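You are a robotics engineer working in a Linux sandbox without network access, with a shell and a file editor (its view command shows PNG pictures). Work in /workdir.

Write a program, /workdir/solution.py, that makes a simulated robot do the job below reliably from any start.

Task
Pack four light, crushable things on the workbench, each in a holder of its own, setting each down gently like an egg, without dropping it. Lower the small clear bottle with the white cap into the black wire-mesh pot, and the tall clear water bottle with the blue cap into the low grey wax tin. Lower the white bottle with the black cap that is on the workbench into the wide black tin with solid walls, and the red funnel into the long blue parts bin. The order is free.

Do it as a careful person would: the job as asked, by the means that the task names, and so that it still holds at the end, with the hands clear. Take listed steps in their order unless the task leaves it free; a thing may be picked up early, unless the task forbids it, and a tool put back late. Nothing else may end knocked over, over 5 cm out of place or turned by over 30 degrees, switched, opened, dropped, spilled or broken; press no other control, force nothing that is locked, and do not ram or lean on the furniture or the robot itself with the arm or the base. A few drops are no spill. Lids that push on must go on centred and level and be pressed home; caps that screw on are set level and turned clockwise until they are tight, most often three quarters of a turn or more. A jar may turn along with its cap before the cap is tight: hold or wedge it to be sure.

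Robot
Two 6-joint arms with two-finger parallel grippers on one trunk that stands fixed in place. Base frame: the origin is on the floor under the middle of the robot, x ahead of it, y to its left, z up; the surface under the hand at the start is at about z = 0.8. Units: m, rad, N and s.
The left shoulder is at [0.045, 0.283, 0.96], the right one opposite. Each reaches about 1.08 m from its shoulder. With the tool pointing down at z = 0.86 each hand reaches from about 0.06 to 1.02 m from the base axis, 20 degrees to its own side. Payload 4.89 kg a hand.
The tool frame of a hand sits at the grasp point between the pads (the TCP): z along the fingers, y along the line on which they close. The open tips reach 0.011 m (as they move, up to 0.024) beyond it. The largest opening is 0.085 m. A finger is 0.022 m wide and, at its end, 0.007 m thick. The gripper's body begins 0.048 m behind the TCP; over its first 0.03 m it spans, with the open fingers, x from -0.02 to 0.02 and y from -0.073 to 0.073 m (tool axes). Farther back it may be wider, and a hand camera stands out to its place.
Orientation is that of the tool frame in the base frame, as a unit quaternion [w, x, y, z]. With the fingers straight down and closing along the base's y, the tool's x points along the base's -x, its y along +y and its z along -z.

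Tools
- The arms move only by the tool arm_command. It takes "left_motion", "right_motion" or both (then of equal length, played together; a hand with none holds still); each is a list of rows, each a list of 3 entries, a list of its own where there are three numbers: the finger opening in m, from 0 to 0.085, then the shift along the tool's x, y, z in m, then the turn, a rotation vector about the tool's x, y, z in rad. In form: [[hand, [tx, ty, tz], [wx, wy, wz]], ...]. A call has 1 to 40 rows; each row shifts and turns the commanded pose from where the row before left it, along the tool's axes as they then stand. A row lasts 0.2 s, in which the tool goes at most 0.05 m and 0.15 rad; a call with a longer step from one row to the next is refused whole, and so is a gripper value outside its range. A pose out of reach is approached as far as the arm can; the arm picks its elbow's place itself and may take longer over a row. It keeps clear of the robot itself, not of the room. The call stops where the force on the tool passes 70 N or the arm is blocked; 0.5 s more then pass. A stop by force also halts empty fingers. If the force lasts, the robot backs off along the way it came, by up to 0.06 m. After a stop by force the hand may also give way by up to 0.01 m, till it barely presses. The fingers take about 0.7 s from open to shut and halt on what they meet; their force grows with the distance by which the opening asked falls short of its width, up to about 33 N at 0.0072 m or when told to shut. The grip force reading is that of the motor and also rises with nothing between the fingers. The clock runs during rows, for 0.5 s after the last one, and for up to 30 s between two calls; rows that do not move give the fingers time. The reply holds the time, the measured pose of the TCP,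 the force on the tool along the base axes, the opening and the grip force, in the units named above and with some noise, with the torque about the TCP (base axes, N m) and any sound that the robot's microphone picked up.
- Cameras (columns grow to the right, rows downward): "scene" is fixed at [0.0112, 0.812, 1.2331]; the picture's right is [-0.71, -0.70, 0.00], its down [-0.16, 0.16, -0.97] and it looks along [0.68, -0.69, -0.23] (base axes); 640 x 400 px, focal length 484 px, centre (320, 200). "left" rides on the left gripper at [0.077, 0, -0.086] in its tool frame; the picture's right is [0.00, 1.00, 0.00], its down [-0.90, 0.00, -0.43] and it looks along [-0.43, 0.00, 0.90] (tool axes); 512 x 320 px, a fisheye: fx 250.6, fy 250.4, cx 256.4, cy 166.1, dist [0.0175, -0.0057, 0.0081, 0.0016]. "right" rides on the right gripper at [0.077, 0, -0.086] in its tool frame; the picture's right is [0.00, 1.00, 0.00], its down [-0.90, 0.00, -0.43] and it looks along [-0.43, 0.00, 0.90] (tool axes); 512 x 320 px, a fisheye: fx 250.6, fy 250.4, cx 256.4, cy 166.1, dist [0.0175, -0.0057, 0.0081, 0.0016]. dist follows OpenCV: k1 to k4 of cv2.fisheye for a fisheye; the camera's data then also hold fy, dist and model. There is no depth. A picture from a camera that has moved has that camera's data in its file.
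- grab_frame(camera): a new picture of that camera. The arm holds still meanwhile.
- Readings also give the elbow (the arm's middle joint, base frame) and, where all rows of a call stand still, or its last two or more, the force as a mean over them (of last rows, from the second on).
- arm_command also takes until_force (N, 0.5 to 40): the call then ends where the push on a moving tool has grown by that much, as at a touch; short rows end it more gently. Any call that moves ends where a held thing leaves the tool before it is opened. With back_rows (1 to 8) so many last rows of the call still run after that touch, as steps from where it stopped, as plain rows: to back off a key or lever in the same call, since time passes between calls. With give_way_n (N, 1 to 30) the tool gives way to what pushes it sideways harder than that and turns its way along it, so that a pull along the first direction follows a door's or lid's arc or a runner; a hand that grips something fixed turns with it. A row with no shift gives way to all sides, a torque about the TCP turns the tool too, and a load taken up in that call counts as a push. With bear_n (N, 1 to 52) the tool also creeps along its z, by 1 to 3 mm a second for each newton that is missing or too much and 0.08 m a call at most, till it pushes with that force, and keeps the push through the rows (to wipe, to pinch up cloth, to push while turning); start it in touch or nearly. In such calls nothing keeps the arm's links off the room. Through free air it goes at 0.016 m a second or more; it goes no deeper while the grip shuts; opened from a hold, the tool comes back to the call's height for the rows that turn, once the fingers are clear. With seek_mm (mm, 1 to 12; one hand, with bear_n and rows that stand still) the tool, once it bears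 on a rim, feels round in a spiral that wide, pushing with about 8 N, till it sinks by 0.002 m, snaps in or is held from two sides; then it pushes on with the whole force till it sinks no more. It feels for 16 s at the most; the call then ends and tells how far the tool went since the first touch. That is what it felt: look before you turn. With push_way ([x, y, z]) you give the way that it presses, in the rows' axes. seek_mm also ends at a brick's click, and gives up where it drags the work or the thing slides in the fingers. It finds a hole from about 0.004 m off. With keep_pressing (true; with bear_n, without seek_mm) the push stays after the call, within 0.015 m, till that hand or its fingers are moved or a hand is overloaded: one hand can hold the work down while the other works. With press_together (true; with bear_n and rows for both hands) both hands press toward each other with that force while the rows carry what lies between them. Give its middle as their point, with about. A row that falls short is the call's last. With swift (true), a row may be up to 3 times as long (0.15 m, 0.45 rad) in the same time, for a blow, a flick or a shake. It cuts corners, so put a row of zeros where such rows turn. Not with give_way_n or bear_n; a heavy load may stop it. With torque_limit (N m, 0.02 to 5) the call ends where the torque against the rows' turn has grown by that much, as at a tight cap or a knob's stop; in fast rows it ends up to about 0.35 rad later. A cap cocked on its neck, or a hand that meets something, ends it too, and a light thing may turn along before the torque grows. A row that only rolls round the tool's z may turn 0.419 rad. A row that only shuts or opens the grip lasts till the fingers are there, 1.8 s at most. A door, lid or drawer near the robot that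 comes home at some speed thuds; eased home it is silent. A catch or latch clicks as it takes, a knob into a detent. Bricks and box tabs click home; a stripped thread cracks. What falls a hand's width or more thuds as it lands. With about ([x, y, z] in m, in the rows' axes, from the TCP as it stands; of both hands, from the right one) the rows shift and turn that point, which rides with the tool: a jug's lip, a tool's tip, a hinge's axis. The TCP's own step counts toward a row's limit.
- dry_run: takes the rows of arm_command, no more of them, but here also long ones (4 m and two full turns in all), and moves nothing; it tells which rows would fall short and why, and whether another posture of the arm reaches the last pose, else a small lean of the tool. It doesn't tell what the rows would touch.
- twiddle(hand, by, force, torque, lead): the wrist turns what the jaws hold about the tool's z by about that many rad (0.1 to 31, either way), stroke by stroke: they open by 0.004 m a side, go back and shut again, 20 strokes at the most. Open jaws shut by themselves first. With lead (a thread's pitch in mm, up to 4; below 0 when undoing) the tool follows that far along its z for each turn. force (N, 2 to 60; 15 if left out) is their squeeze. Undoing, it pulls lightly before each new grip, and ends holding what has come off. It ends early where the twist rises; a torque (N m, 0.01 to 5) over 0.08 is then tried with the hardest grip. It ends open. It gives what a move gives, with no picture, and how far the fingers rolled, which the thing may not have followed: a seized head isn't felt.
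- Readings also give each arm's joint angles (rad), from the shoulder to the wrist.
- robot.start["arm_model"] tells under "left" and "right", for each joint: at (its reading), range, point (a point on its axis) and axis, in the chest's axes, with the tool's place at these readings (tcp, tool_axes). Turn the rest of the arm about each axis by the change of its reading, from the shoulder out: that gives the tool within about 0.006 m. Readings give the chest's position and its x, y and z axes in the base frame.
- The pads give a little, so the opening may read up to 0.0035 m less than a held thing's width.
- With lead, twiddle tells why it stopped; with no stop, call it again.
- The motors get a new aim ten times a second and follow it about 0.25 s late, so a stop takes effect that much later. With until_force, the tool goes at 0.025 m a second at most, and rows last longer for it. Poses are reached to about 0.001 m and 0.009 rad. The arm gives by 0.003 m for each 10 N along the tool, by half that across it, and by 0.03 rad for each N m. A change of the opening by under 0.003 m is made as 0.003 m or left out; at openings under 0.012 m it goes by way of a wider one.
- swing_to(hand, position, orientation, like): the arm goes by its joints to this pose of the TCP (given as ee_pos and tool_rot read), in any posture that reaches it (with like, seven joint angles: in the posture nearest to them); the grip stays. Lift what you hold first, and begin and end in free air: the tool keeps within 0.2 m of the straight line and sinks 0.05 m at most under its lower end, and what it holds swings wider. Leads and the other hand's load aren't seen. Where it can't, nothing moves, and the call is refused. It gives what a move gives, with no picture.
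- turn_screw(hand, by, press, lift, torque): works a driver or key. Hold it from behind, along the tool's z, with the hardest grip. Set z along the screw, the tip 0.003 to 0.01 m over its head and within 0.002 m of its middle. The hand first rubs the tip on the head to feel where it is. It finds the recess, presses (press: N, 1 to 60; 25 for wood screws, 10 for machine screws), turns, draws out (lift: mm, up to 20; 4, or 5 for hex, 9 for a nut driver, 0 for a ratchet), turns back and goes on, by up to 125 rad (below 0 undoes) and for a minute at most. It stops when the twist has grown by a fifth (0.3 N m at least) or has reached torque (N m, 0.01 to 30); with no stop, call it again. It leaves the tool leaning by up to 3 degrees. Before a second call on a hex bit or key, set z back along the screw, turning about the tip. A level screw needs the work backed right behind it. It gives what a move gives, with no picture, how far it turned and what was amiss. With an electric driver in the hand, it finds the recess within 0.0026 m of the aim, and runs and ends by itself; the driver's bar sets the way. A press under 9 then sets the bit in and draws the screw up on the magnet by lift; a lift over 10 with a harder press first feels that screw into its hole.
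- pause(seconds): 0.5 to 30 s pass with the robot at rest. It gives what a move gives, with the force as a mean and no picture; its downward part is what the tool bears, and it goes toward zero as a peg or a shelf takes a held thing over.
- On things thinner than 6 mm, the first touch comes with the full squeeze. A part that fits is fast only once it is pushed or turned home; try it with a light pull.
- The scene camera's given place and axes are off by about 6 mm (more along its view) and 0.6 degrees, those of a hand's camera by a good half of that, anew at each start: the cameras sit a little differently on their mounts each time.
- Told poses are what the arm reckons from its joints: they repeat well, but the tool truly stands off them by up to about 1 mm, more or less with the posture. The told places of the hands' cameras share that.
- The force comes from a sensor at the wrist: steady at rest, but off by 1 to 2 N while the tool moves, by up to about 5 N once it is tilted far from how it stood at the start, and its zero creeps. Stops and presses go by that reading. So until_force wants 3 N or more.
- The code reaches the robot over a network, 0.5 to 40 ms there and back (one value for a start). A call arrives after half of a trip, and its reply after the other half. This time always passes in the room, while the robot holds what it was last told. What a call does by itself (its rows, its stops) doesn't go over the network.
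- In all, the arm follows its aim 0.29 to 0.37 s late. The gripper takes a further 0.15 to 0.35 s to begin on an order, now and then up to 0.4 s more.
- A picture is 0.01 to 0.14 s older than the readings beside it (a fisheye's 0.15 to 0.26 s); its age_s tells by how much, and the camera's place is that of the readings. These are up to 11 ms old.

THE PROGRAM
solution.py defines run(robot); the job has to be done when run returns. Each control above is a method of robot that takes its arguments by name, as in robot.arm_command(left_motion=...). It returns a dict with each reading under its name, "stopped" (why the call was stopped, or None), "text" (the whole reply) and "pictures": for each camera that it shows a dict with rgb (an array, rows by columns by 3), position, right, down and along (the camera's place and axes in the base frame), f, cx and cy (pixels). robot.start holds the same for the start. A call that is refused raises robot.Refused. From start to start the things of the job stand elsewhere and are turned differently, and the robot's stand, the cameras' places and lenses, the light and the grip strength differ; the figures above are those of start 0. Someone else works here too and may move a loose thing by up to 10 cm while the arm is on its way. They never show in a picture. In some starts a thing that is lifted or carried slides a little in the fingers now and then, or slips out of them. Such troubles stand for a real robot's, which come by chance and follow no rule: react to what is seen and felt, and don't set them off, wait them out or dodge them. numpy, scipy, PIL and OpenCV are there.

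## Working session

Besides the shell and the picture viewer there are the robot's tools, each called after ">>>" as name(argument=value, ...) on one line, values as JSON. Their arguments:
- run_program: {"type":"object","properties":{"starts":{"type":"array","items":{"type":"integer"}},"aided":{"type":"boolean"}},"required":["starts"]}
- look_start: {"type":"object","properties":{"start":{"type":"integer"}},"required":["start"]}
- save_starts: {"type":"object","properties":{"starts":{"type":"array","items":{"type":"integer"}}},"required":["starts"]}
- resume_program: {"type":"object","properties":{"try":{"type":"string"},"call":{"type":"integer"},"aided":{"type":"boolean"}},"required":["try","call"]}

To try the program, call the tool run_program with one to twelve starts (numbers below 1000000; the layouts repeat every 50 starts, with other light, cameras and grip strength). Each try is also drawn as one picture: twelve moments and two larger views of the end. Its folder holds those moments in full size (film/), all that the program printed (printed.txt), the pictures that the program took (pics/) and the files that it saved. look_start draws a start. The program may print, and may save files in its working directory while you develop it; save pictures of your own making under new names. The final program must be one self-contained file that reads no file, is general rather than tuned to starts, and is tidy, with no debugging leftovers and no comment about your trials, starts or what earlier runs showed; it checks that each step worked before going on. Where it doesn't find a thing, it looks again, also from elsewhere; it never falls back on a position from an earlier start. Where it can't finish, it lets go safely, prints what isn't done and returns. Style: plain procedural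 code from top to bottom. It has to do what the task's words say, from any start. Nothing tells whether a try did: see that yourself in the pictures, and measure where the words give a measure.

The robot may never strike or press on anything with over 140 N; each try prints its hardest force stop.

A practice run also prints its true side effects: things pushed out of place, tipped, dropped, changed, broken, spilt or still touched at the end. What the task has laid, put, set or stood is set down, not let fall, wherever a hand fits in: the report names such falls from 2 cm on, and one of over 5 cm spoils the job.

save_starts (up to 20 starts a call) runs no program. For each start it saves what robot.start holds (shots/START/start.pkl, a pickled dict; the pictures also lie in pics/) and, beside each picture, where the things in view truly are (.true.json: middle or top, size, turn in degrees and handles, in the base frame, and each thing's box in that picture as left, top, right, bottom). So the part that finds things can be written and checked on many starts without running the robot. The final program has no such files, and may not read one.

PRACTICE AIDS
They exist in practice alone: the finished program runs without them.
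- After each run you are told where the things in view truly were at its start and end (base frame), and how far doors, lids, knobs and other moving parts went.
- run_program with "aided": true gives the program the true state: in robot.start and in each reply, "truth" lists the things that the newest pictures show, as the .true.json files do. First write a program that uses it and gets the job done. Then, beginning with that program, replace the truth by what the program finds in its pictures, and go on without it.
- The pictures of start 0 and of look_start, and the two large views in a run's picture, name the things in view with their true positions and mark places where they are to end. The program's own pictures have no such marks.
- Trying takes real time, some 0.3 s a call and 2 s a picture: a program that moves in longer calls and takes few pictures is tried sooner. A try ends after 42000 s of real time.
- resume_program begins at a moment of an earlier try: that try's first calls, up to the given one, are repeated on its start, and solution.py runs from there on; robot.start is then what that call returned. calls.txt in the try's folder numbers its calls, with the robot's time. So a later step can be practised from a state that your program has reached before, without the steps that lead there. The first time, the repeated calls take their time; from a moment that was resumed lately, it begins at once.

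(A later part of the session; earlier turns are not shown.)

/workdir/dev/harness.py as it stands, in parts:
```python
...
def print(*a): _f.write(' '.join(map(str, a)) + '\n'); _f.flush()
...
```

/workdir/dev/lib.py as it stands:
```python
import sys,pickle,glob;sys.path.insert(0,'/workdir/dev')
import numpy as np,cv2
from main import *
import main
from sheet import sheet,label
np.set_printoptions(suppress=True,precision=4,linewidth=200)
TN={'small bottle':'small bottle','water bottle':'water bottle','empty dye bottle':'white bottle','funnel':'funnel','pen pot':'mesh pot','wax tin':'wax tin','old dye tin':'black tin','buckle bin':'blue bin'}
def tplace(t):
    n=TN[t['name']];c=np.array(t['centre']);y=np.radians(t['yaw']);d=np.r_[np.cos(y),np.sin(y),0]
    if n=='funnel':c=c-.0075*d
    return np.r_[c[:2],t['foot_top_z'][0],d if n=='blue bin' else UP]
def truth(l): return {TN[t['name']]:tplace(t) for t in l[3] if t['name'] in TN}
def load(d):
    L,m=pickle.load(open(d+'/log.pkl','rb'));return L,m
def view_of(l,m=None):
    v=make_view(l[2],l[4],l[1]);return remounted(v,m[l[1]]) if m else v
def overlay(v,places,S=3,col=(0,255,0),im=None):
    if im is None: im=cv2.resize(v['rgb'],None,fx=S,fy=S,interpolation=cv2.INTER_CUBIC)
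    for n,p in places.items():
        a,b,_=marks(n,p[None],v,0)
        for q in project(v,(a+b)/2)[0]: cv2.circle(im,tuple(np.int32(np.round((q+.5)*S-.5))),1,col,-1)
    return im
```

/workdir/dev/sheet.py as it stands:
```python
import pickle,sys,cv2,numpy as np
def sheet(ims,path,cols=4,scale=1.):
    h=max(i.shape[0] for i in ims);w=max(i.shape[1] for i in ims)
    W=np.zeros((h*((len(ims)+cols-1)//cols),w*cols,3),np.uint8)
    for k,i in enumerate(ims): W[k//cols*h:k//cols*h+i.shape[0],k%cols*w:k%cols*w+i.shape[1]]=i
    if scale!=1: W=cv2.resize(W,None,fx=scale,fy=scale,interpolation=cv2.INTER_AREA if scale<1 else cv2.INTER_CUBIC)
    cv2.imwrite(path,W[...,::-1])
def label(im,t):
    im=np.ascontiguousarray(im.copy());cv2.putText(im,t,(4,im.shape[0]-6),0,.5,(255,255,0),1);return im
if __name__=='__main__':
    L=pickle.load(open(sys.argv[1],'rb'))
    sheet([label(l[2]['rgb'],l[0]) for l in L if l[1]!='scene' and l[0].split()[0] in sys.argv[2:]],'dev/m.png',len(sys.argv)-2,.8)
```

>>> run_program(starts=[56,57,59,61,63,1002,2504,31007,77713,400016,650018,999959])

```text
start 56: the program ran to its end; ended at 261 s after 115 calls; force stops 0; side effects: none; picture: runs/011_start56/film.png
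truly, at the start (base frame, m): empty dye bottle middle [0.609, 0.164, 0.871], turned 159.0 degrees; old dye tin middle [0.855, 0.227, 0.856], turned -107.0 degrees; small bottle middle [0.63, 0.033, 0.874], turned 107.0 degrees; pen pot middle [0.875, 0.08, 0.849], turned -118.0 degrees; water bottle middle [0.655, -0.125, 0.905], turned -99.0 degrees; wax tin middle [0.861, -0.06, 0.825], turned 131.0 degrees; funnel middle [0.653, -0.395, 0.847], turned -98.0 degrees; buckle bin middle [0.86, -0.35, 0.862], turned 0.0 degrees; dye bottle cap middle [0.609, 0.164, 0.938], turned 159.0 degrees; bottle cap middle [0.655, -0.125, 1.006], turned -99.0 degrees; bottle cap middle [0.63, 0.033, 0.945], turned 107.0 degrees
truly, at the end (base frame, m): empty dye bottle middle [0.856, 0.228, 0.875], turned 170.0 degrees; old dye tin middle [0.855, 0.227, 0.856], turned -107.0 degrees; small bottle middle [0.876, 0.081, 0.878], turned 119.0 degrees; pen pot middle [0.875, 0.08, 0.849], turned -118.0 degrees; water bottle middle [0.865, -0.059, 0.909], turned -101.0 degrees; wax tin middle [0.861, -0.06, 0.825], turned 131.0 degrees; funnel middle [0.86, -0.36, 0.851], turned -96.0 degrees; buckle bin middle [0.86, -0.35, 0.863], turned 0.0 degrees
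truly, parts that move: peg jaw turns from 0 (shut) to 27 (open) degrees: -0 at the start, -0 to -0 on the way, -0 at the end; roller box flap turns from 0 (shut) to 115 (open) degrees: -0 at the start, -0 to -0 on the way, -0 at the end; dye roller turns from 0 (shut) to 360 (open) degrees: -0 at the start, -0 to -0 on the way, -0 at the end; desk fan vanes turns from 0 (shut) to 180 (open) degrees: 0 at the start, 0 to 0 on the way, 0 at the end; peg jaw turns from 0 (shut) to 27 (open) degrees: -0 at the start, -0 to -0 on the way, -0 at the end; peg jaw turns from 0 (shut) to 27 (open) degrees: -0 at the start, -0 to -0 on the way, -0 at the end

start 57: the program ran to its end; ended at 270 s after 117 calls; force stops 0; side effects: none; picture: runs/011_start57/film.png
truly, at the start (base frame, m): empty dye bottle middle [0.612, 0.284, 0.871], turned -161.0 degrees; old dye tin middle [0.851, 0.174, 0.856], turned 178.0 degrees; small bottle middle [0.636, 0.103, 0.874], turned 18.0 degrees; pen pot middle [0.88, 0.05, 0.849], turned 0.0 degrees; water bottle middle [0.713, -0.051, 0.905], turned -4.0 degrees; wax tin middle [0.846, -0.073, 0.825], turned 94.0 degrees; funnel middle [0.725, -0.158, 0.847], turned 9.0 degrees; buckle bin middle [0.86, -0.35, 0.862], turned 0.0 degrees; bottle cap middle [0.636, 0.103, 0.945], turned 18.0 degrees; dye bottle cap middle [0.612, 0.284, 0.938], turned -161.0 degrees; bottle cap middle [0.713, -0.051, 1.006], turned -4.0 degrees
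truly, at the end (base frame, m): empty dye bottle middle [0.854, 0.175, 0.875], turned -164.0 degrees; old dye tin middle [0.851, 0.174, 0.856], turned 178.0 degrees; small bottle middle [0.882, 0.049, 0.878], turned 23.0 degrees; pen pot middle [0.88, 0.05, 0.849], turned 0.0 degrees; water bottle middle [0.846, -0.073, 0.909], turned -10.0 degrees; wax tin middle [0.846, -0.073, 0.825], turned 94.0 degrees; funnel middle [0.867, -0.354, 0.851], turned -8.0 degrees; buckle bin middle [0.86, -0.35, 0.863], turned 0.0 degrees
truly, parts that move: peg jaw turns from 0 (shut) to 27 (open) degrees: -0 at the start, -0 to -0 on the way, -0 at the end; roller box flap turns from 0 (shut) to 115 (open) degrees: -0 at the start, -0 to -0 on the way, -0 at the end; dye roller turns from 0 (shut) to 360 (open) degrees: -0 at the start, -0 to -0 on the way, -0 at the end; desk fan vanes turns from 0 (shut) to 180 (open) degrees: 0 at the start, 0 to 0 on the way, 0 at the end; peg jaw turns from 0 (shut) to 27 (open) degrees: -0 at the start, -0 to -0 on the way, -0 at the end; peg jaw turns from 0 (shut) to 27 (open) degrees: -0 at the start, -0 to -0 on the way, -0 at the end

start 59: the program ran to its end; ended at 267 s after 115 calls; force stops 0; side effects: none; picture: runs/011_start59/film.png
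truly, at the start (base frame, m): empty dye bottle middle [0.712, 0.032, 0.871], turned 82.0 degrees; old dye tin middle [0.899, 0.285, 0.856], turned 33.0 degrees; small bottle middle [0.683, 0.285, 0.874], turned 146.0 degrees; pen pot middle [0.919, 0.043, 0.849], turned -60.0 degrees; water bottle middle [0.795, -0.078, 0.905], turned -91.0 degrees; wax tin middle [0.93, -0.07, 0.825], turned 0.0 degrees; funnel middle [0.738, -0.329, 0.847], turned -44.0 degrees; buckle bin middle [0.91, -0.3, 0.862], turned 0.0 degrees; bottle cap middle [0.683, 0.285, 0.945], turned 146.0 degrees; dye bottle cap middle [0.712, 0.032, 0.938], turned 82.0 degrees; bottle cap middle [0.795, -0.078, 1.006], turned -91.0 degrees
truly, at the end (base frame, m): empty dye bottle middle [0.899, 0.285, 0.875], turned 104.0 degrees; old dye tin middle [0.899, 0.285, 0.856], turned 33.0 degrees; small bottle middle [0.918, 0.042, 0.878], turned 135.0 degrees; pen pot middle [0.919, 0.043, 0.849], turned -60.0 degrees; water bottle middle [0.931, -0.069, 0.909], turned -94.0 degrees; wax tin middle [0.93, -0.07, 0.825], turned 0.0 degrees; funnel middle [0.916, -0.307, 0.851], turned -44.0 degrees; buckle bin middle [0.91, -0.3, 0.863], turned 0.0 degrees
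truly, parts that move: roller box flap turns from 0 (shut) to 115 (open) degrees: -0 at the start, -0 to -0 on the way, -0 at the end; desk fan vanes turns from 0 (shut) to 180 (open) degrees: 0 at the start, 0 to 0 on the way, 0 at the end; dye roller turns from 0 (shut) to 360 (open) degrees: -0 at the start, -0 to -0 on the way, -0 at the end; peg jaw turns from 0 (shut) to 27 (open) degrees: -0 at the start, -0 to -0 on the way, -0 at the end; spray bottle trigger turns from 0 (shut) to 20 (open) degrees: -0 at the start, -0 to -0 on the way, -0 at the end

start 61: the program ran to its end; ended at 268 s after 115 calls; force stops 0; side effects: none; picture: runs/011_start61/film.png
truly, at the start (base frame, m): empty dye bottle middle [0.797, 0.283, 0.871], turned -170.0 degrees; old dye tin middle [0.924, 0.348, 0.856], turned 109.0 degrees; small bottle middle [0.641, 0.067, 0.874], turned -167.0 degrees; pen pot middle [0.926, 0.067, 0.849], turned 114.0 degrees; water bottle middle [0.758, -0.083, 0.905], turned -88.0 degrees; wax tin middle [0.906, -0.153, 0.825], turned -54.0 degrees; funnel middle [0.711, -0.393, 0.847], turned 72.0 degrees; buckle bin middle [0.91, -0.35, 0.862], turned 0.0 degrees; bottle cap middle [0.641, 0.067, 0.945], turned -167.0 degrees; bottle cap middle [0.758, -0.083, 1.006], turned -88.0 degrees; dye bottle cap middle [0.797, 0.283, 0.938], turned -170.0 degrees
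truly, at the end (base frame, m): empty dye bottle middle [0.925, 0.347, 0.875], turned -165.0 degrees; old dye tin middle [0.924, 0.348, 0.856], turned 109.0 degrees; small bottle middle [0.926, 0.067, 0.878], turned -158.0 degrees; pen pot middle [0.926, 0.067, 0.849], turned 114.0 degrees; water bottle middle [0.906, -0.153, 0.909], turned -96.0 degrees; wax tin middle [0.906, -0.153, 0.825], turned -54.0 degrees; funnel middle [0.911, -0.346, 0.851], turned 75.0 degrees; buckle bin middle [0.91, -0.35, 0.863], turned 0.0 degrees
truly, parts that move: dye roller turns from 0 (shut) to 360 (open) degrees: -0 at the start, -0 to -0 on the way, -0 at the end; desk fan vanes turns from 0 (shut) to 180 (open) degrees: 0 at the start, 0 to 0 on the way, 0 at the end; peg jaw turns from 0 (shut) to 27 (open) degrees: -0 at the start, -0 to -0 on the way, -0 at the end; peg jaw turns from 0 (shut) to 27 (open) degrees: -0 at the start, -0 to -0 on the way, -0 at the end; peg jaw turns from 0 (shut) to 27 (open) degrees: -0 at the start, -0 to -0 on the way, -0 at the end; roller box flap turns from 0 (shut) to 115 (open) degrees: -0 at the start, -0 to -0 on the way, -0 at the end

start 63: the program ran to its end; ended at 263 s after 115 calls; force stops 0; side effects: none; picture: runs/011_start63/film.png
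truly, at the start (base frame, m): empty dye bottle middle [0.744, 0.454, 0.871], turned -62.0 degrees; old dye tin middle [0.863, 0.339, 0.856], turned 3.0 degrees; small bottle middle [0.754, 0.315, 0.874], turned -47.0 degrees; pen pot middle [0.87, 0.14, 0.849], turned 97.0 degrees; water bottle middle [0.609, -0.099, 0.905], turned -13.0 degrees; wax tin middle [0.869, -0.072, 0.825], turned 63.0 degrees; funnel middle [0.688, -0.39, 0.847], turned 172.0 degrees; buckle bin middle [0.86, -0.3, 0.862], turned 0.0 degrees; bottle cap middle [0.609, -0.099, 1.006], turned -13.0 degrees; bottle cap middle [0.754, 0.315, 0.945], turned -47.0 degrees; dye bottle cap middle [0.744, 0.454, 0.938], turned -62.0 degrees
truly, at the end (base frame, m): empty dye bottle middle [0.863, 0.339, 0.875], turned -71.0 degrees; old dye tin middle [0.863, 0.339, 0.856], turned 3.0 degrees; small bottle middle [0.873, 0.14, 0.878], turned -58.0 degrees; pen pot middle [0.87, 0.14, 0.849], turned 97.0 degrees; water bottle middle [0.87, -0.074, 0.909], turned -20.0 degrees; wax tin middle [0.869, -0.072, 0.825], turned 63.0 degrees; funnel middle [0.853, -0.303, 0.851], turned 178.0 degrees; buckle bin middle [0.86, -0.3, 0.863], turned 0.0 degrees; dye bottle cap middle [0.863, 0.339, 0.942], turned -71.0 degrees
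truly, parts that move: roller box flap turns from 0 (shut) to 115 (open) degrees: -0 at the start, -0 to -0 on the way, -0 at the end; desk fan vanes turns from 0 (shut) to 180 (open) degrees: 0 at the start, 0 to 0 on the way, 0 at the end; peg jaw turns from 0 (shut) to 27 (open) degrees: -0 at the start, -0 to -0 on the way, -0 at the end; peg jaw turns from 0 (shut) to 27 (open) degrees: -0 at the start, -0 to -0 on the way, -0 at the end; peg jaw turns from 0 (shut) to 27 (open) degrees: -0 at the start, -0 to -0 on the way, -0 at the end; dye roller turns from 0 (shut) to 360 (open) degrees: -0 at the start, -0 to -0 on the way, -0 at the end; spray bottle trigger turns from 0 (shut) to 20 (open) degrees: -0 at the start, -0 to -0 on the way, -0 at the end

start 1002: the program ran to its end; ended at 271 s after 120 calls; force stops 0; side effects: none; picture: runs/011_start1002/film.png
truly, at the start (base frame, m): empty dye bottle middle [0.709, 0.428, 0.871], turned 63.0 degrees; old dye tin middle [0.856, 0.389, 0.856], turned -9.0 degrees; small bottle middle [0.631, 0.11, 0.874], turned 93.0 degrees; pen pot middle [0.849, 0.075, 0.849], turned -131.0 degrees; water bottle middle [0.634, -0.01, 0.905], turned -13.0 degrees; wax tin middle [0.842, -0.061, 0.825], turned 0.0 degrees; funnel middle [0.655, -0.41, 0.847], turned -83.0 degrees; buckle bin middle [0.86, -0.3, 0.862], turned 0.0 degrees; bottle cap middle [0.634, -0.01, 1.006], turned -13.0 degrees; bottle cap middle [0.631, 0.11, 0.945], turned 93.0 degrees; dye bottle cap middle [0.709, 0.428, 0.938], turned 63.0 degrees
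truly, at the end (base frame, m): empty dye bottle middle [0.857, 0.389, 0.875], turned 60.0 degrees; old dye tin middle [0.856, 0.389, 0.856], turned -9.0 degrees; small bottle middle [0.849, 0.075, 0.878], turned 98.0 degrees; pen pot middle [0.849, 0.075, 0.849], turned -131.0 degrees; water bottle middle [0.846, -0.06, 0.909], turned -24.0 degrees; wax tin middle [0.842, -0.061, 0.825], turned 0.0 degrees; funnel middle [0.861, -0.311, 0.851], turned -86.0 degrees; buckle bin middle [0.86, -0.3, 0.863], turned 0.0 degrees; dye bottle cap middle [0.857, 0.389, 0.942], turned 60.0 degrees
truly, parts that move: roller box flap turns from 0 (shut) to 115 (open) degrees: -0 at the start, -0 to -0 on the way, -0 at the end; desk fan vanes turns from 0 (shut) to 180 (open) degrees: 0 at the start, 0 to 0 on the way, 0 at the end; peg jaw turns from 0 (shut) to 27 (open) degrees: -0 at the start, -0 to -0 on the way, -0 at the end; peg jaw turns from 0 (shut) to 27 (open) degrees: -0 at the start, -0 to -0 on the way, -0 at the end; dye roller turns from 0 (shut) to 360 (open) degrees: -0 at the start, -0 to -0 on the way, -0 at the end

start 2504: the program ran to its end; ended at 278 s after 120 calls; force stops 0; side effects: none; picture: runs/011_start2504/film.png
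truly, at the start (base frame, m): empty dye bottle middle [0.695, 0.193, 0.871], turned -57.0 degrees; old dye tin middle [0.873, 0.32, 0.856], turned -16.0 degrees; small bottle middle [0.615, 0.052, 0.874], turned -89.0 degrees; pen pot middle [0.883, 0.148, 0.849], turned 5.0 degrees; water bottle middle [0.63, -0.125, 0.905], turned -5.0 degrees; wax tin middle [0.841, 0.025, 0.825], turned 86.0 degrees; funnel middle [0.708, -0.028, 0.847], turned -170.0 degrees; buckle bin middle [0.86, -0.3, 0.862], turned 0.0 degrees; bottle cap middle [0.63, -0.125, 1.006], turned -5.0 degrees; dye bottle cap middle [0.695, 0.193, 0.938], turned -57.0 degrees; bottle cap middle [0.615, 0.052, 0.945], turned -89.0 degrees
truly, at the end (base frame, m): empty dye bottle middle [0.874, 0.321, 0.875], turned -44.0 degrees; old dye tin middle [0.873, 0.32, 0.856], turned -16.0 degrees; small bottle middle [0.885, 0.147, 0.878], turned -73.0 degrees; pen pot middle [0.883, 0.148, 0.849], turned 5.0 degrees; water bottle middle [0.84, 0.024, 0.909], turned -3.0 degrees; wax tin middle [0.841, 0.025, 0.825], turned 86.0 degrees; funnel middle [0.852, -0.301, 0.851], turned 169.0 degrees; buckle bin middle [0.86, -0.3, 0.863], turned 0.0 degrees
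truly, parts that move: roller box flap turns from 0 (shut) to 115 (open) degrees: -0 at the start, -0 to -0 on the way, -0 at the end; desk fan vanes turns from 0 (shut) to 180 (open) degrees: 0 at the start, 0 to 0 on the way, 0 at the end; dye roller turns from 0 (shut) to 360 (open) degrees: -0 at the start, -0 to -0 on the way, -0 at the end; peg jaw turns from 0 (shut) to 27 (open) degrees: -0 at the start, -0 to -0 on the way, -0 at the end; peg jaw turns from 0 (shut) to 27 (open) degrees: -0 at the start, -0 to -0 on the way, -0 at the end; peg jaw turns from 0 (shut) to 27 (open) degrees: -0 at the start, -0 to -0 on the way, -0 at the end; desk fan speed dial turns from 0 (shut) to 120 (open) degrees: 0 at the start, 0 to 0 on the way, 0 at the end

start 31007: the program ran to its end; ended at 266 s after 115 calls; force stops 0; side effects: none; picture: runs/011_start31007/film.png
truly, at the start (base frame, m): empty dye bottle middle [0.612, 0.284, 0.871], turned -161.0 degrees; old dye tin middle [0.851, 0.174, 0.856], turned 178.0 degrees; small bottle middle [0.636, 0.103, 0.874], turned 18.0 degrees; pen pot middle [0.88, 0.05, 0.849], turned 0.0 degrees; water bottle middle [0.713, -0.051, 0.905], turned -4.0 degrees; wax tin middle [0.846, -0.073, 0.825], turned 94.0 degrees; funnel middle [0.725, -0.158, 0.847], turned 9.0 degrees; buckle bin middle [0.86, -0.35, 0.862], turned 0.0 degrees; dye bottle cap middle [0.612, 0.284, 0.938], turned -161.0 degrees; bottle cap middle [0.636, 0.103, 0.945], turned 18.0 degrees; bottle cap middle [0.713, -0.051, 1.006], turned -4.0 degrees
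truly, at the end (base frame, m): empty dye bottle middle [0.852, 0.174, 0.875], turned -165.0 degrees; old dye tin middle [0.851, 0.174, 0.856], turned 178.0 degrees; small bottle middle [0.88, 0.05, 0.878], turned 23.0 degrees; pen pot middle [0.88, 0.05, 0.849], turned 0.0 degrees; water bottle middle [0.849, -0.074, 0.909], turned -10.0 degrees; wax tin middle [0.846, -0.073, 0.825], turned 94.0 degrees; funnel middle [0.867, -0.354, 0.851], turned -8.0 degrees; buckle bin middle [0.86, -0.35, 0.863], turned 0.0 degrees
truly, parts that move: peg jaw turns from 0 (shut) to 27 (open) degrees: -0 at the start, -0 to -0 on the way, -0 at the end; roller box flap turns from 0 (shut) to 115 (open) degrees: -0 at the start, -0 to -0 on the way, -0 at the end; dye roller turns from 0 (shut) to 360 (open) degrees: -0 at the start, -0 to -0 on the way, -0 at the end; desk fan vanes turns from 0 (shut) to 180 (open) degrees: 0 at the start, 0 to 0 on the way, 0 at the end; peg jaw turns from 0 (shut) to 27 (open) degrees: -0 at the start, -0 to -0 on the way, -0 at the end; peg jaw turns from 0 (shut) to 27 (open) degrees: -0 at the start, -0 to -0 on the way, -0 at the end

start 77713: the program ran to its end; ended at 268 s after 115 calls; force stops 0; side effects: none; picture: runs/011_start77713/film.png
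truly, at the start (base frame, m): empty dye bottle middle [0.744, 0.454, 0.871], turned -62.0 degrees; old dye tin middle [0.863, 0.339, 0.856], turned 3.0 degrees; small bottle middle [0.754, 0.315, 0.874], turned -47.0 degrees; pen pot middle [0.87, 0.14, 0.849], turned 97.0 degrees; water bottle middle [0.609, -0.099, 0.905], turned -13.0 degrees; wax tin middle [0.869, -0.072, 0.825], turned 63.0 degrees; funnel middle [0.688, -0.39, 0.847], turned 172.0 degrees; buckle bin middle [0.86, -0.3, 0.862], turned 0.0 degrees; bottle cap middle [0.609, -0.099, 1.006], turned -13.0 degrees; bottle cap middle [0.754, 0.315, 0.945], turned -47.0 degrees; dye bottle cap middle [0.744, 0.454, 0.938], turned -62.0 degrees
truly, at the end (base frame, m): empty dye bottle middle [0.865, 0.34, 0.875], turned -71.0 degrees; old dye tin middle [0.863, 0.339, 0.856], turned 3.0 degrees; small bottle middle [0.871, 0.14, 0.878], turned -57.0 degrees; pen pot middle [0.87, 0.14, 0.849], turned 97.0 degrees; water bottle middle [0.871, -0.074, 0.909], turned -20.0 degrees; wax tin middle [0.869, -0.072, 0.825], turned 63.0 degrees; funnel middle [0.853, -0.303, 0.851], turned 178.0 degrees; buckle bin middle [0.86, -0.3, 0.863], turned 0.0 degrees; dye bottle cap middle [0.865, 0.34, 0.942], turned -71.0 degrees
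truly, parts that move: roller box flap turns from 0 (shut) to 115 (open) degrees: -0 at the start, -0 to -0 on the way, -0 at the end; desk fan vanes turns from 0 (shut) to 180 (open) degrees: 0 at the start, 0 to 0 on the way, 0 at the end; peg jaw turns from 0 (shut) to 27 (open) degrees: -0 at the start, -0 to -0 on the way, -0 at the end; peg jaw turns from 0 (shut) to 27 (open) degrees: -0 at the start, -0 to -0 on the way, -0 at the end; peg jaw turns from 0 (shut) to 27 (open) degrees: -0 at the start, -0 to -0 on the way, -0 at the end; dye roller turns from 0 (shut) to 360 (open) degrees: -0 at the start, -0 to -0 on the way, -0 at the end; spray bottle trigger turns from 0 (shut) to 20 (open) degrees: -0 at the start, -0 to -0 on the way, -0 at the end

start 400016: the program ran to its end; ended at 420 s after 188 calls; force stops 0; side effects: none; picture: runs/011_start400016/film.png
truly, at the start (base frame, m): empty dye bottle middle [0.694, 0.274, 0.871], turned -28.0 degrees; old dye tin middle [0.855, 0.447, 0.856], turned -124.0 degrees; small bottle middle [0.609, 0.229, 0.874], turned 64.0 degrees; pen pot middle [0.845, 0.123, 0.849], turned 143.0 degrees; water bottle middle [0.7, 0.002, 0.905], turned 80.0 degrees; wax tin middle [0.882, -0.067, 0.825], turned -76.0 degrees; funnel middle [0.652, -0.244, 0.847], turned -34.0 degrees; buckle bin middle [0.86, -0.25, 0.862], turned 0.0 degrees; bottle cap middle [0.609, 0.229, 0.945], turned 64.0 degrees; dye bottle cap middle [0.694, 0.274, 0.938], turned -28.0 degrees; bottle cap middle [0.7, 0.002, 1.006], turned 80.0 degrees
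truly, at the end (base frame, m): empty dye bottle middle [0.854, 0.447, 0.875], turned -14.0 degrees; old dye tin middle [0.855, 0.447, 0.856], turned -124.0 degrees; small bottle middle [0.609, 0.229, 0.874], turned 64.0 degrees; pen pot middle [0.845, 0.123, 0.849], turned 143.0 degrees; water bottle middle [0.885, -0.066, 0.909], turned 70.0 degrees; wax tin middle [0.882, -0.067, 0.825], turned -75.0 degrees; funnel middle [0.865, -0.258, 0.851], turned -39.0 degrees; buckle bin middle [0.86, -0.25, 0.863], turned 0.0 degrees; bottle cap middle [0.609, 0.229, 0.945], turned 64.0 degrees; dye bottle cap middle [0.854, 0.447, 0.942], turned -14.0 degrees
truly, parts that move: roller box flap turns from 0 (shut) to 115 (open) degrees: -0 at the start, -0 to -0 on the way, -0 at the end; dye roller turns from 0 (shut) to 360 (open) degrees: -0 at the start, -0 to -0 on the way, -0 at the end; desk fan vanes turns from 0 (shut) to 180 (open) degrees: 0 at the start, 0 to 0 on the way, 0 at the end; peg jaw turns from 0 (shut) to 27 (open) degrees: -0 at the start, -0 to -0 on the way, -0 at the end; peg jaw turns from 0 (shut) to 27 (open) degrees: -0 at the start, -0 to -0 on the way, -0 at the end; peg jaw turns from 0 (shut) to 27 (open) degrees: -0 at the start, -0 to -0 on the way, -0 at the end; spray bottle trigger turns from 0 (shut) to 20 (open) degrees: -0 at the start, -0 to -0 on the way, -0 at the end

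start 650018: the program ran to its end; ended at 266 s after 115 calls; force stops 0; side effects: none; picture: runs/011_start650018/film.png
truly, at the start (base frame, m): empty dye bottle middle [0.688, 0.496, 0.871], turned 172.0 degrees; old dye tin middle [0.88, 0.32, 0.856], turned 0.0 degrees; small bottle middle [0.608, 0.24, 0.874], turned 99.0 degrees; pen pot middle [0.86, 0.155, 0.849], turned 47.0 degrees; water bottle middle [0.77, 0.032, 0.905], turned -144.0 degrees; wax tin middle [0.878, -0.06, 0.825], turned -6.0 degrees; funnel middle [0.676, -0.153, 0.847], turned 12.0 degrees; buckle bin middle [0.86, -0.25, 0.862], turned 0.0 degrees; bottle cap middle [0.608, 0.24, 0.945], turned 99.0 degrees; bottle cap middle [0.77, 0.032, 1.006], turned -144.0 degrees; dye bottle cap middle [0.688, 0.496, 0.938], turned 172.0 degrees
truly, at the end (base frame, m): empty dye bottle middle [0.88, 0.321, 0.875], turned 159.0 degrees; old dye tin middle [0.88, 0.32, 0.856], turned 0.0 degrees; small bottle middle [0.86, 0.156, 0.878], turned 99.0 degrees; pen pot middle [0.86, 0.155, 0.849], turned 47.0 degrees; water bottle middle [0.882, -0.059, 0.909], turned -153.0 degrees; wax tin middle [0.878, -0.06, 0.825], turned -5.0 degrees; funnel middle [0.867, -0.252, 0.851], turned 1.0 degrees; buckle bin middle [0.86, -0.25, 0.863], turned 0.0 degrees
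truly, parts that move: roller box flap turns from 0 (shut) to 115 (open) degrees: -0 at the start, -0 to -0 on the way, -0 at the end; dye roller turns from 0 (shut) to 360 (open) degrees: -0 at the start, -0 to -0 on the way, -0 at the end; desk fan vanes turns from 0 (shut) to 180 (open) degrees: 0 at the start, 0 to 0 on the way, 0 at the end; peg jaw turns from 0 (shut) to 27 (open) degrees: -0 at the start, -0 to -0 on the way, -0 at the end; peg jaw turns from 0 (shut) to 27 (open) degrees: -0 at the start, -0 to -0 on the way, -0 at the end; peg jaw turns from 0 (shut) to 27 (open) degrees: -0 at the start, -0 to -0 on the way, -0 at the end; spray bottle trigger turns from 0 (shut) to 20 (open) degrees: -0 at the start, -0 to -0 on the way, -0 at the end

start 999959: the program ran to its end; ended at 270 s after 115 calls; force stops 0; side effects: none; picture: runs/011_start999959/film.png
truly, at the start (base frame, m): empty dye bottle middle [0.712, 0.032, 0.871], turned 82.0 degrees; old dye tin middle [0.899, 0.285, 0.856], turned 33.0 degrees; small bottle middle [0.683, 0.285, 0.874], turned 146.0 degrees; pen pot middle [0.919, 0.043, 0.849], turned -60.0 degrees; water bottle middle [0.795, -0.078, 0.905], turned -91.0 degrees; wax tin middle [0.93, -0.07, 0.825], turned 0.0 degrees; funnel middle [0.738, -0.329, 0.847], turned -44.0 degrees; buckle bin middle [0.91, -0.3, 0.862], turned 0.0 degrees; bottle cap middle [0.683, 0.285, 0.945], turned 146.0 degrees; dye bottle cap middle [0.712, 0.032, 0.938], turned 82.0 degrees; bottle cap middle [0.795, -0.078, 1.006], turned -91.0 degrees
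truly, at the end (base frame, m): empty dye bottle middle [0.899, 0.284, 0.875], turned 104.0 degrees; old dye tin middle [0.899, 0.285, 0.856], turned 33.0 degrees; small bottle middle [0.919, 0.043, 0.878], turned 135.0 degrees; pen pot middle [0.919, 0.043, 0.849], turned -60.0 degrees; water bottle middle [0.93, -0.069, 0.909], turned -94.0 degrees; wax tin middle [0.93, -0.07, 0.825], turned 0.0 degrees; funnel middle [0.914, -0.309, 0.851], turned -44.0 degrees; buckle bin middle [0.91, -0.3, 0.863], turned 0.0 degrees
truly, parts that move: roller box flap turns from 0 (shut) to 115 (open) degrees: -0 at the start, -0 to -0 on the way, -0 at the end; desk fan vanes turns from 0 (shut) to 180 (open) degrees: 0 at the start, 0 to 0 on the way, 0 at the end; dye roller turns from 0 (shut) to 360 (open) degrees: -0 at the start, -0 to -0 on the way, -0 at the end; peg jaw turns from 0 (shut) to 27 (open) degrees: -0 at the start, -0 to -0 on the way, -0 at the end; spray bottle trigger turns from 0 (shut) to 20 (open) degrees: -0 at the start, -0 to -0 on the way, -0 at the end
```

```bash
cd /workdir && python3 dev/rep.py 011
```

```text
011_start56
    cpu 28.102014889
    notice blue bin [ 0.9035 -0.3096  0.8     0.998  -0.0248  0.    ] 0.45 (array([ 0.8643, -0.3536,  0.8   ,  0.9984, -0.0125,  0.    ]), np.float64(0.337076641906003))
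011_start57
    cpu 28.313574663
    search white bottle err 0.0 sc 0.32
    notice small bottle [0.5403 0.0356 0.8    0.     0.     1.    ] 0.41 (array([0.6364, 0.103 , 0.8   , 0.    , 0.    , 1.    ]), np.float64(0.0))
    notice small bottle [0.5981 0.0456 0.8    0.     0.     1.    ] 0.42 (array([0.6364, 0.103 , 0.8   , 0.    , 0.    , 1.    ]), np.float64(0.0))
      #78 pack/deliver/set_down/feel_down/move/play left t 185.4 [0.8757, 0.0532, 0.984] F [0.2, -0.1, -0.4] op 0.0261 0.0286 18.5  
011_start59
    cpu 24.890834292
    notice blue bin [ 0.9408 -0.3047  0.8     0.9984  0.0007  0.    ] 0.65 (array([ 0.9407, -0.3056,  0.8   ,  0.9981,  0.0003,  0.    ]), np.float64(0.6458891074777898))
011_start61
    cpu 27.062805444
    notice blue bin [ 0.9494 -0.3548  0.8     0.9984 -0.0073  0.    ] 0.45 (array([ 0.9113, -0.358 ,  0.8   ,  0.9984, -0.0301,  0.    ]), np.float64(0.3452056484126721))
011_start63 cpu 27.074277067
011_start1002
    cpu 32.139395495
    notice blue bin [ 0.902  -0.2998  0.8     0.9986 -0.0168  0.    ] 0.53 (array([ 0.8637, -0.3035,  0.8   ,  0.9966, -0.015 ,  0.    ]), np.float64(0.36392687036130617))
    follow funnel [ 0.6341 -0.3222  0.8     0.      0.      1.    ] 0.87 shift 0.082
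011_start2504
    cpu 29.893825147
    follow funnel [ 0.7906 -0.0846  0.8     0.      0.      1.    ] 0.81 shift 0.0957
    notice small bottle [0.7091 0.1234 0.8    0.     0.     1.    ] 0.42 (array([0.6226, 0.0488, 0.8   , 0.    , 0.    , 1.    ]), np.float64(0.373191386461258))
    notice blue bin [ 0.8906 -0.3047  0.8     0.9963 -0.0655  0.    ] 0.38 (array([ 0.8885, -0.3042,  0.8   ,  0.9676, -0.2251,  0.    ]), np.float64(0.19787088967859742))
011_start31007 cpu 28.156625268
011_start77713
    cpu 25.371929509
    notice blue bin [ 0.8834 -0.3021  0.8     0.9981 -0.0086  0.    ] 0.8 (array([ 0.8834, -0.3021,  0.8   ,  0.9976, -0.0095,  0.    ]), np.float64(0.808884076865083))
011_start400016
    cpu 34.487382899
    notice blue bin [ 0.9077 -0.2368  0.8     0.9979 -0.0277  0.    ] 0.46 (array([ 0.8638, -0.2562,  0.8   ,  0.9989, -0.0113,  0.    ]), np.float64(0.423977034791227))
    notice small bottle [0.6937 0.2732 0.8    0.     0.     1.    ] 0.8 (array([0.6079, 0.2287, 0.8   , 0.    , 0.    , 1.    ]), np.float64(0.0))
    notice water bottle [0.7599 0.105  0.8    0.     0.     1.    ] 0.37 (array([0.6995, 0.0023, 0.8   , 0.    , 0.    , 1.    ]), np.float64(0.0))
    follow white bottle err 0.0 sc 0.04
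    follow white bottle [0.6036 0.2573 0.8    0.     0.     1.    ] 0.04 shift 0.0905
    Trouble with the white bottle: the white bottle is not where it was.
    confirm small bottle err 0.0 sc 0.03
    notice water bottle [0.7595 0.1043 0.8    0.     0.     1.    ] 0.38 (array([0.6995, 0.0023, 0.8   , 0.    , 0.    , 1.    ]), np.float64(0.0))
    Trouble with the small bottle: no hand has room for it.
    Trouble with the small bottle: no hand has room for it.
    Trouble with the small bottle: no hand has room for it.
    Trouble with the small bottle: no hand has room for it.
    Trouble with the small bottle: no hand has room for it.
    Trouble with the small bottle: no hand has room for it.
    confirm wax tin err 0.0 sc 0.31
    NOT done: the small bottle is not seen in the mesh pot.
011_start650018
    cpu 28.321354956
    confirm wax tin err 0.0 sc 0.3
011_start999959
    cpu 27.083575561
    notice blue bin [ 0.9365 -0.3072  0.8     0.9975 -0.0038  0.    ] 0.67 (array([ 0.9365, -0.3058,  0.8   ,  0.9974, -0.0025,  0.    ]), np.float64(0.6778992575475357))
```

```bash
cd /workdir && grep -E "^(search|confirm|notice|plan) small|Trouble|^search white" runs/011_start400016/trace.txt | cut -c1-150 | head -14; grep -B2 "notice small bottle" runs/011_start400016/trace.txt | cut -c1-100; sed -n '/#76 /,/#80 /p' runs/011_start57/trace.txt | grep "#" | cut -c1-220; python3 -c "
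import sys;sys.path.insert(0,'dev')
from lib import *
L,m=load('runs/011_start400016')
print([(i,l[0][0][:12],l[1][0]) for i,l in enumerate(L[:30])][12:])
sheet([label(L[i][2]['rgb'],str(i)) for i in (20,21,22,23,24,25)],'dev/m.png',3,1)
"
```

```text
search white bottle [0.694 0.274 0.8   0.    0.    1.   ] 0.5
search small bottle [0.608 0.229 0.8   0.    0.    1.   ] 0.55
notice small bottle [0.6937 0.2732 0.8    0.     0.     1.    ] 0.8 (array([0.6079, 0.2287, 0.8   , 0.    , 0.    , 1.    ]), np.float64(0.0))
Trouble with the white bottle: the white bottle is not where it was.
confirm small bottle [0.693 0.278 0.8   0.    0.    1.   ] 0.03
search white bottle [0.693 0.274 0.8   0.    0.    1.   ] 0.62
search small bottle [1.051 0.028 0.8   0.    0.    1.   ] 0.46
plan small bottle {'worth': -9, 'room': -1}
Trouble with the small bottle: no hand has room for it.
confirm small bottle [1.051 0.028 0.8   0.    0.    1.   ] 0.49
plan small bottle {'worth': -9, 'room': -1}
Trouble with the small bottle: no hand has room for it.
confirm small bottle [1.052 0.028 0.8   0.    0.    1.   ] 0.48
plan small bottle {'worth': -9, 'room': -1}
  #48 pic 19 ('pack/approach/look', 'white bottle') []
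follow white bottle [0.6927 0.2736 0.8    0.     0.     1.    ] 0.66 shift 0.0006
notice small bottle [0.6937 0.2732 0.8    0.     0.     1.    ] 0.8 (array([0.6079, 0.2287, 0.8   , 
  #76 pic 28 ('pack/deliver/carry/look', 'small bottle') []
  #77 pack/deliver/set_down/feel_down/play left t 184.0 [0.8761, 0.0534, 0.9798] F [0.1, 0.1, -0.1] op 0.0261 0.0286 19.0  
  #78 pack/deliver/set_down/feel_down/move/play left t 185.4 [0.8757, 0.0532, 0.984] F [0.2, -0.1, -0.4] op 0.0261 0.0286 18.5  
  #79 pack/deliver/set_down/feel_down/play left t 187.5 [0.8743, 0.0532, 0.9789] F [0.5, 0.0, 0.0] op 0.0261 0.0286 18.5  
  #80 pack/deliver/set_down/feel_down/play left t 192.4 [0.8757, 0.0535, 0.9613] F [-0.2, -0.3, 0.6] op 0.0261 0.0286 18.4 stopped in row 22 (left hand): the force on the tool changed by as much as  
[(12, 'pack/approac', 'r'), (13, 'pack/approac', 'r'), (14, 'pack/grasp/l', 'r'), (15, 'pack/deliver', 'r'), (16, 'pack/deliver', 'r'), (17, 'pack/look', 'r'), (18, 'pack/approac', 'l'), (19, 'pack/approac', 'l'), (20, 'pack/approac', 'l'), (21, 'survey/tour/', 'l'), (22, 'survey/tour/', 'l'), (23, 'survey/tour/', 'l'), (24, 'survey/tour/', 'r'), (25, 'survey/tour/', 'r'), (26, 'survey/tour/', 'r'), (27, 'pack/approac', 'l'), (28, 'pack/approac', 'l'), (29, 'pack/grasp/l', 'l')]
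```

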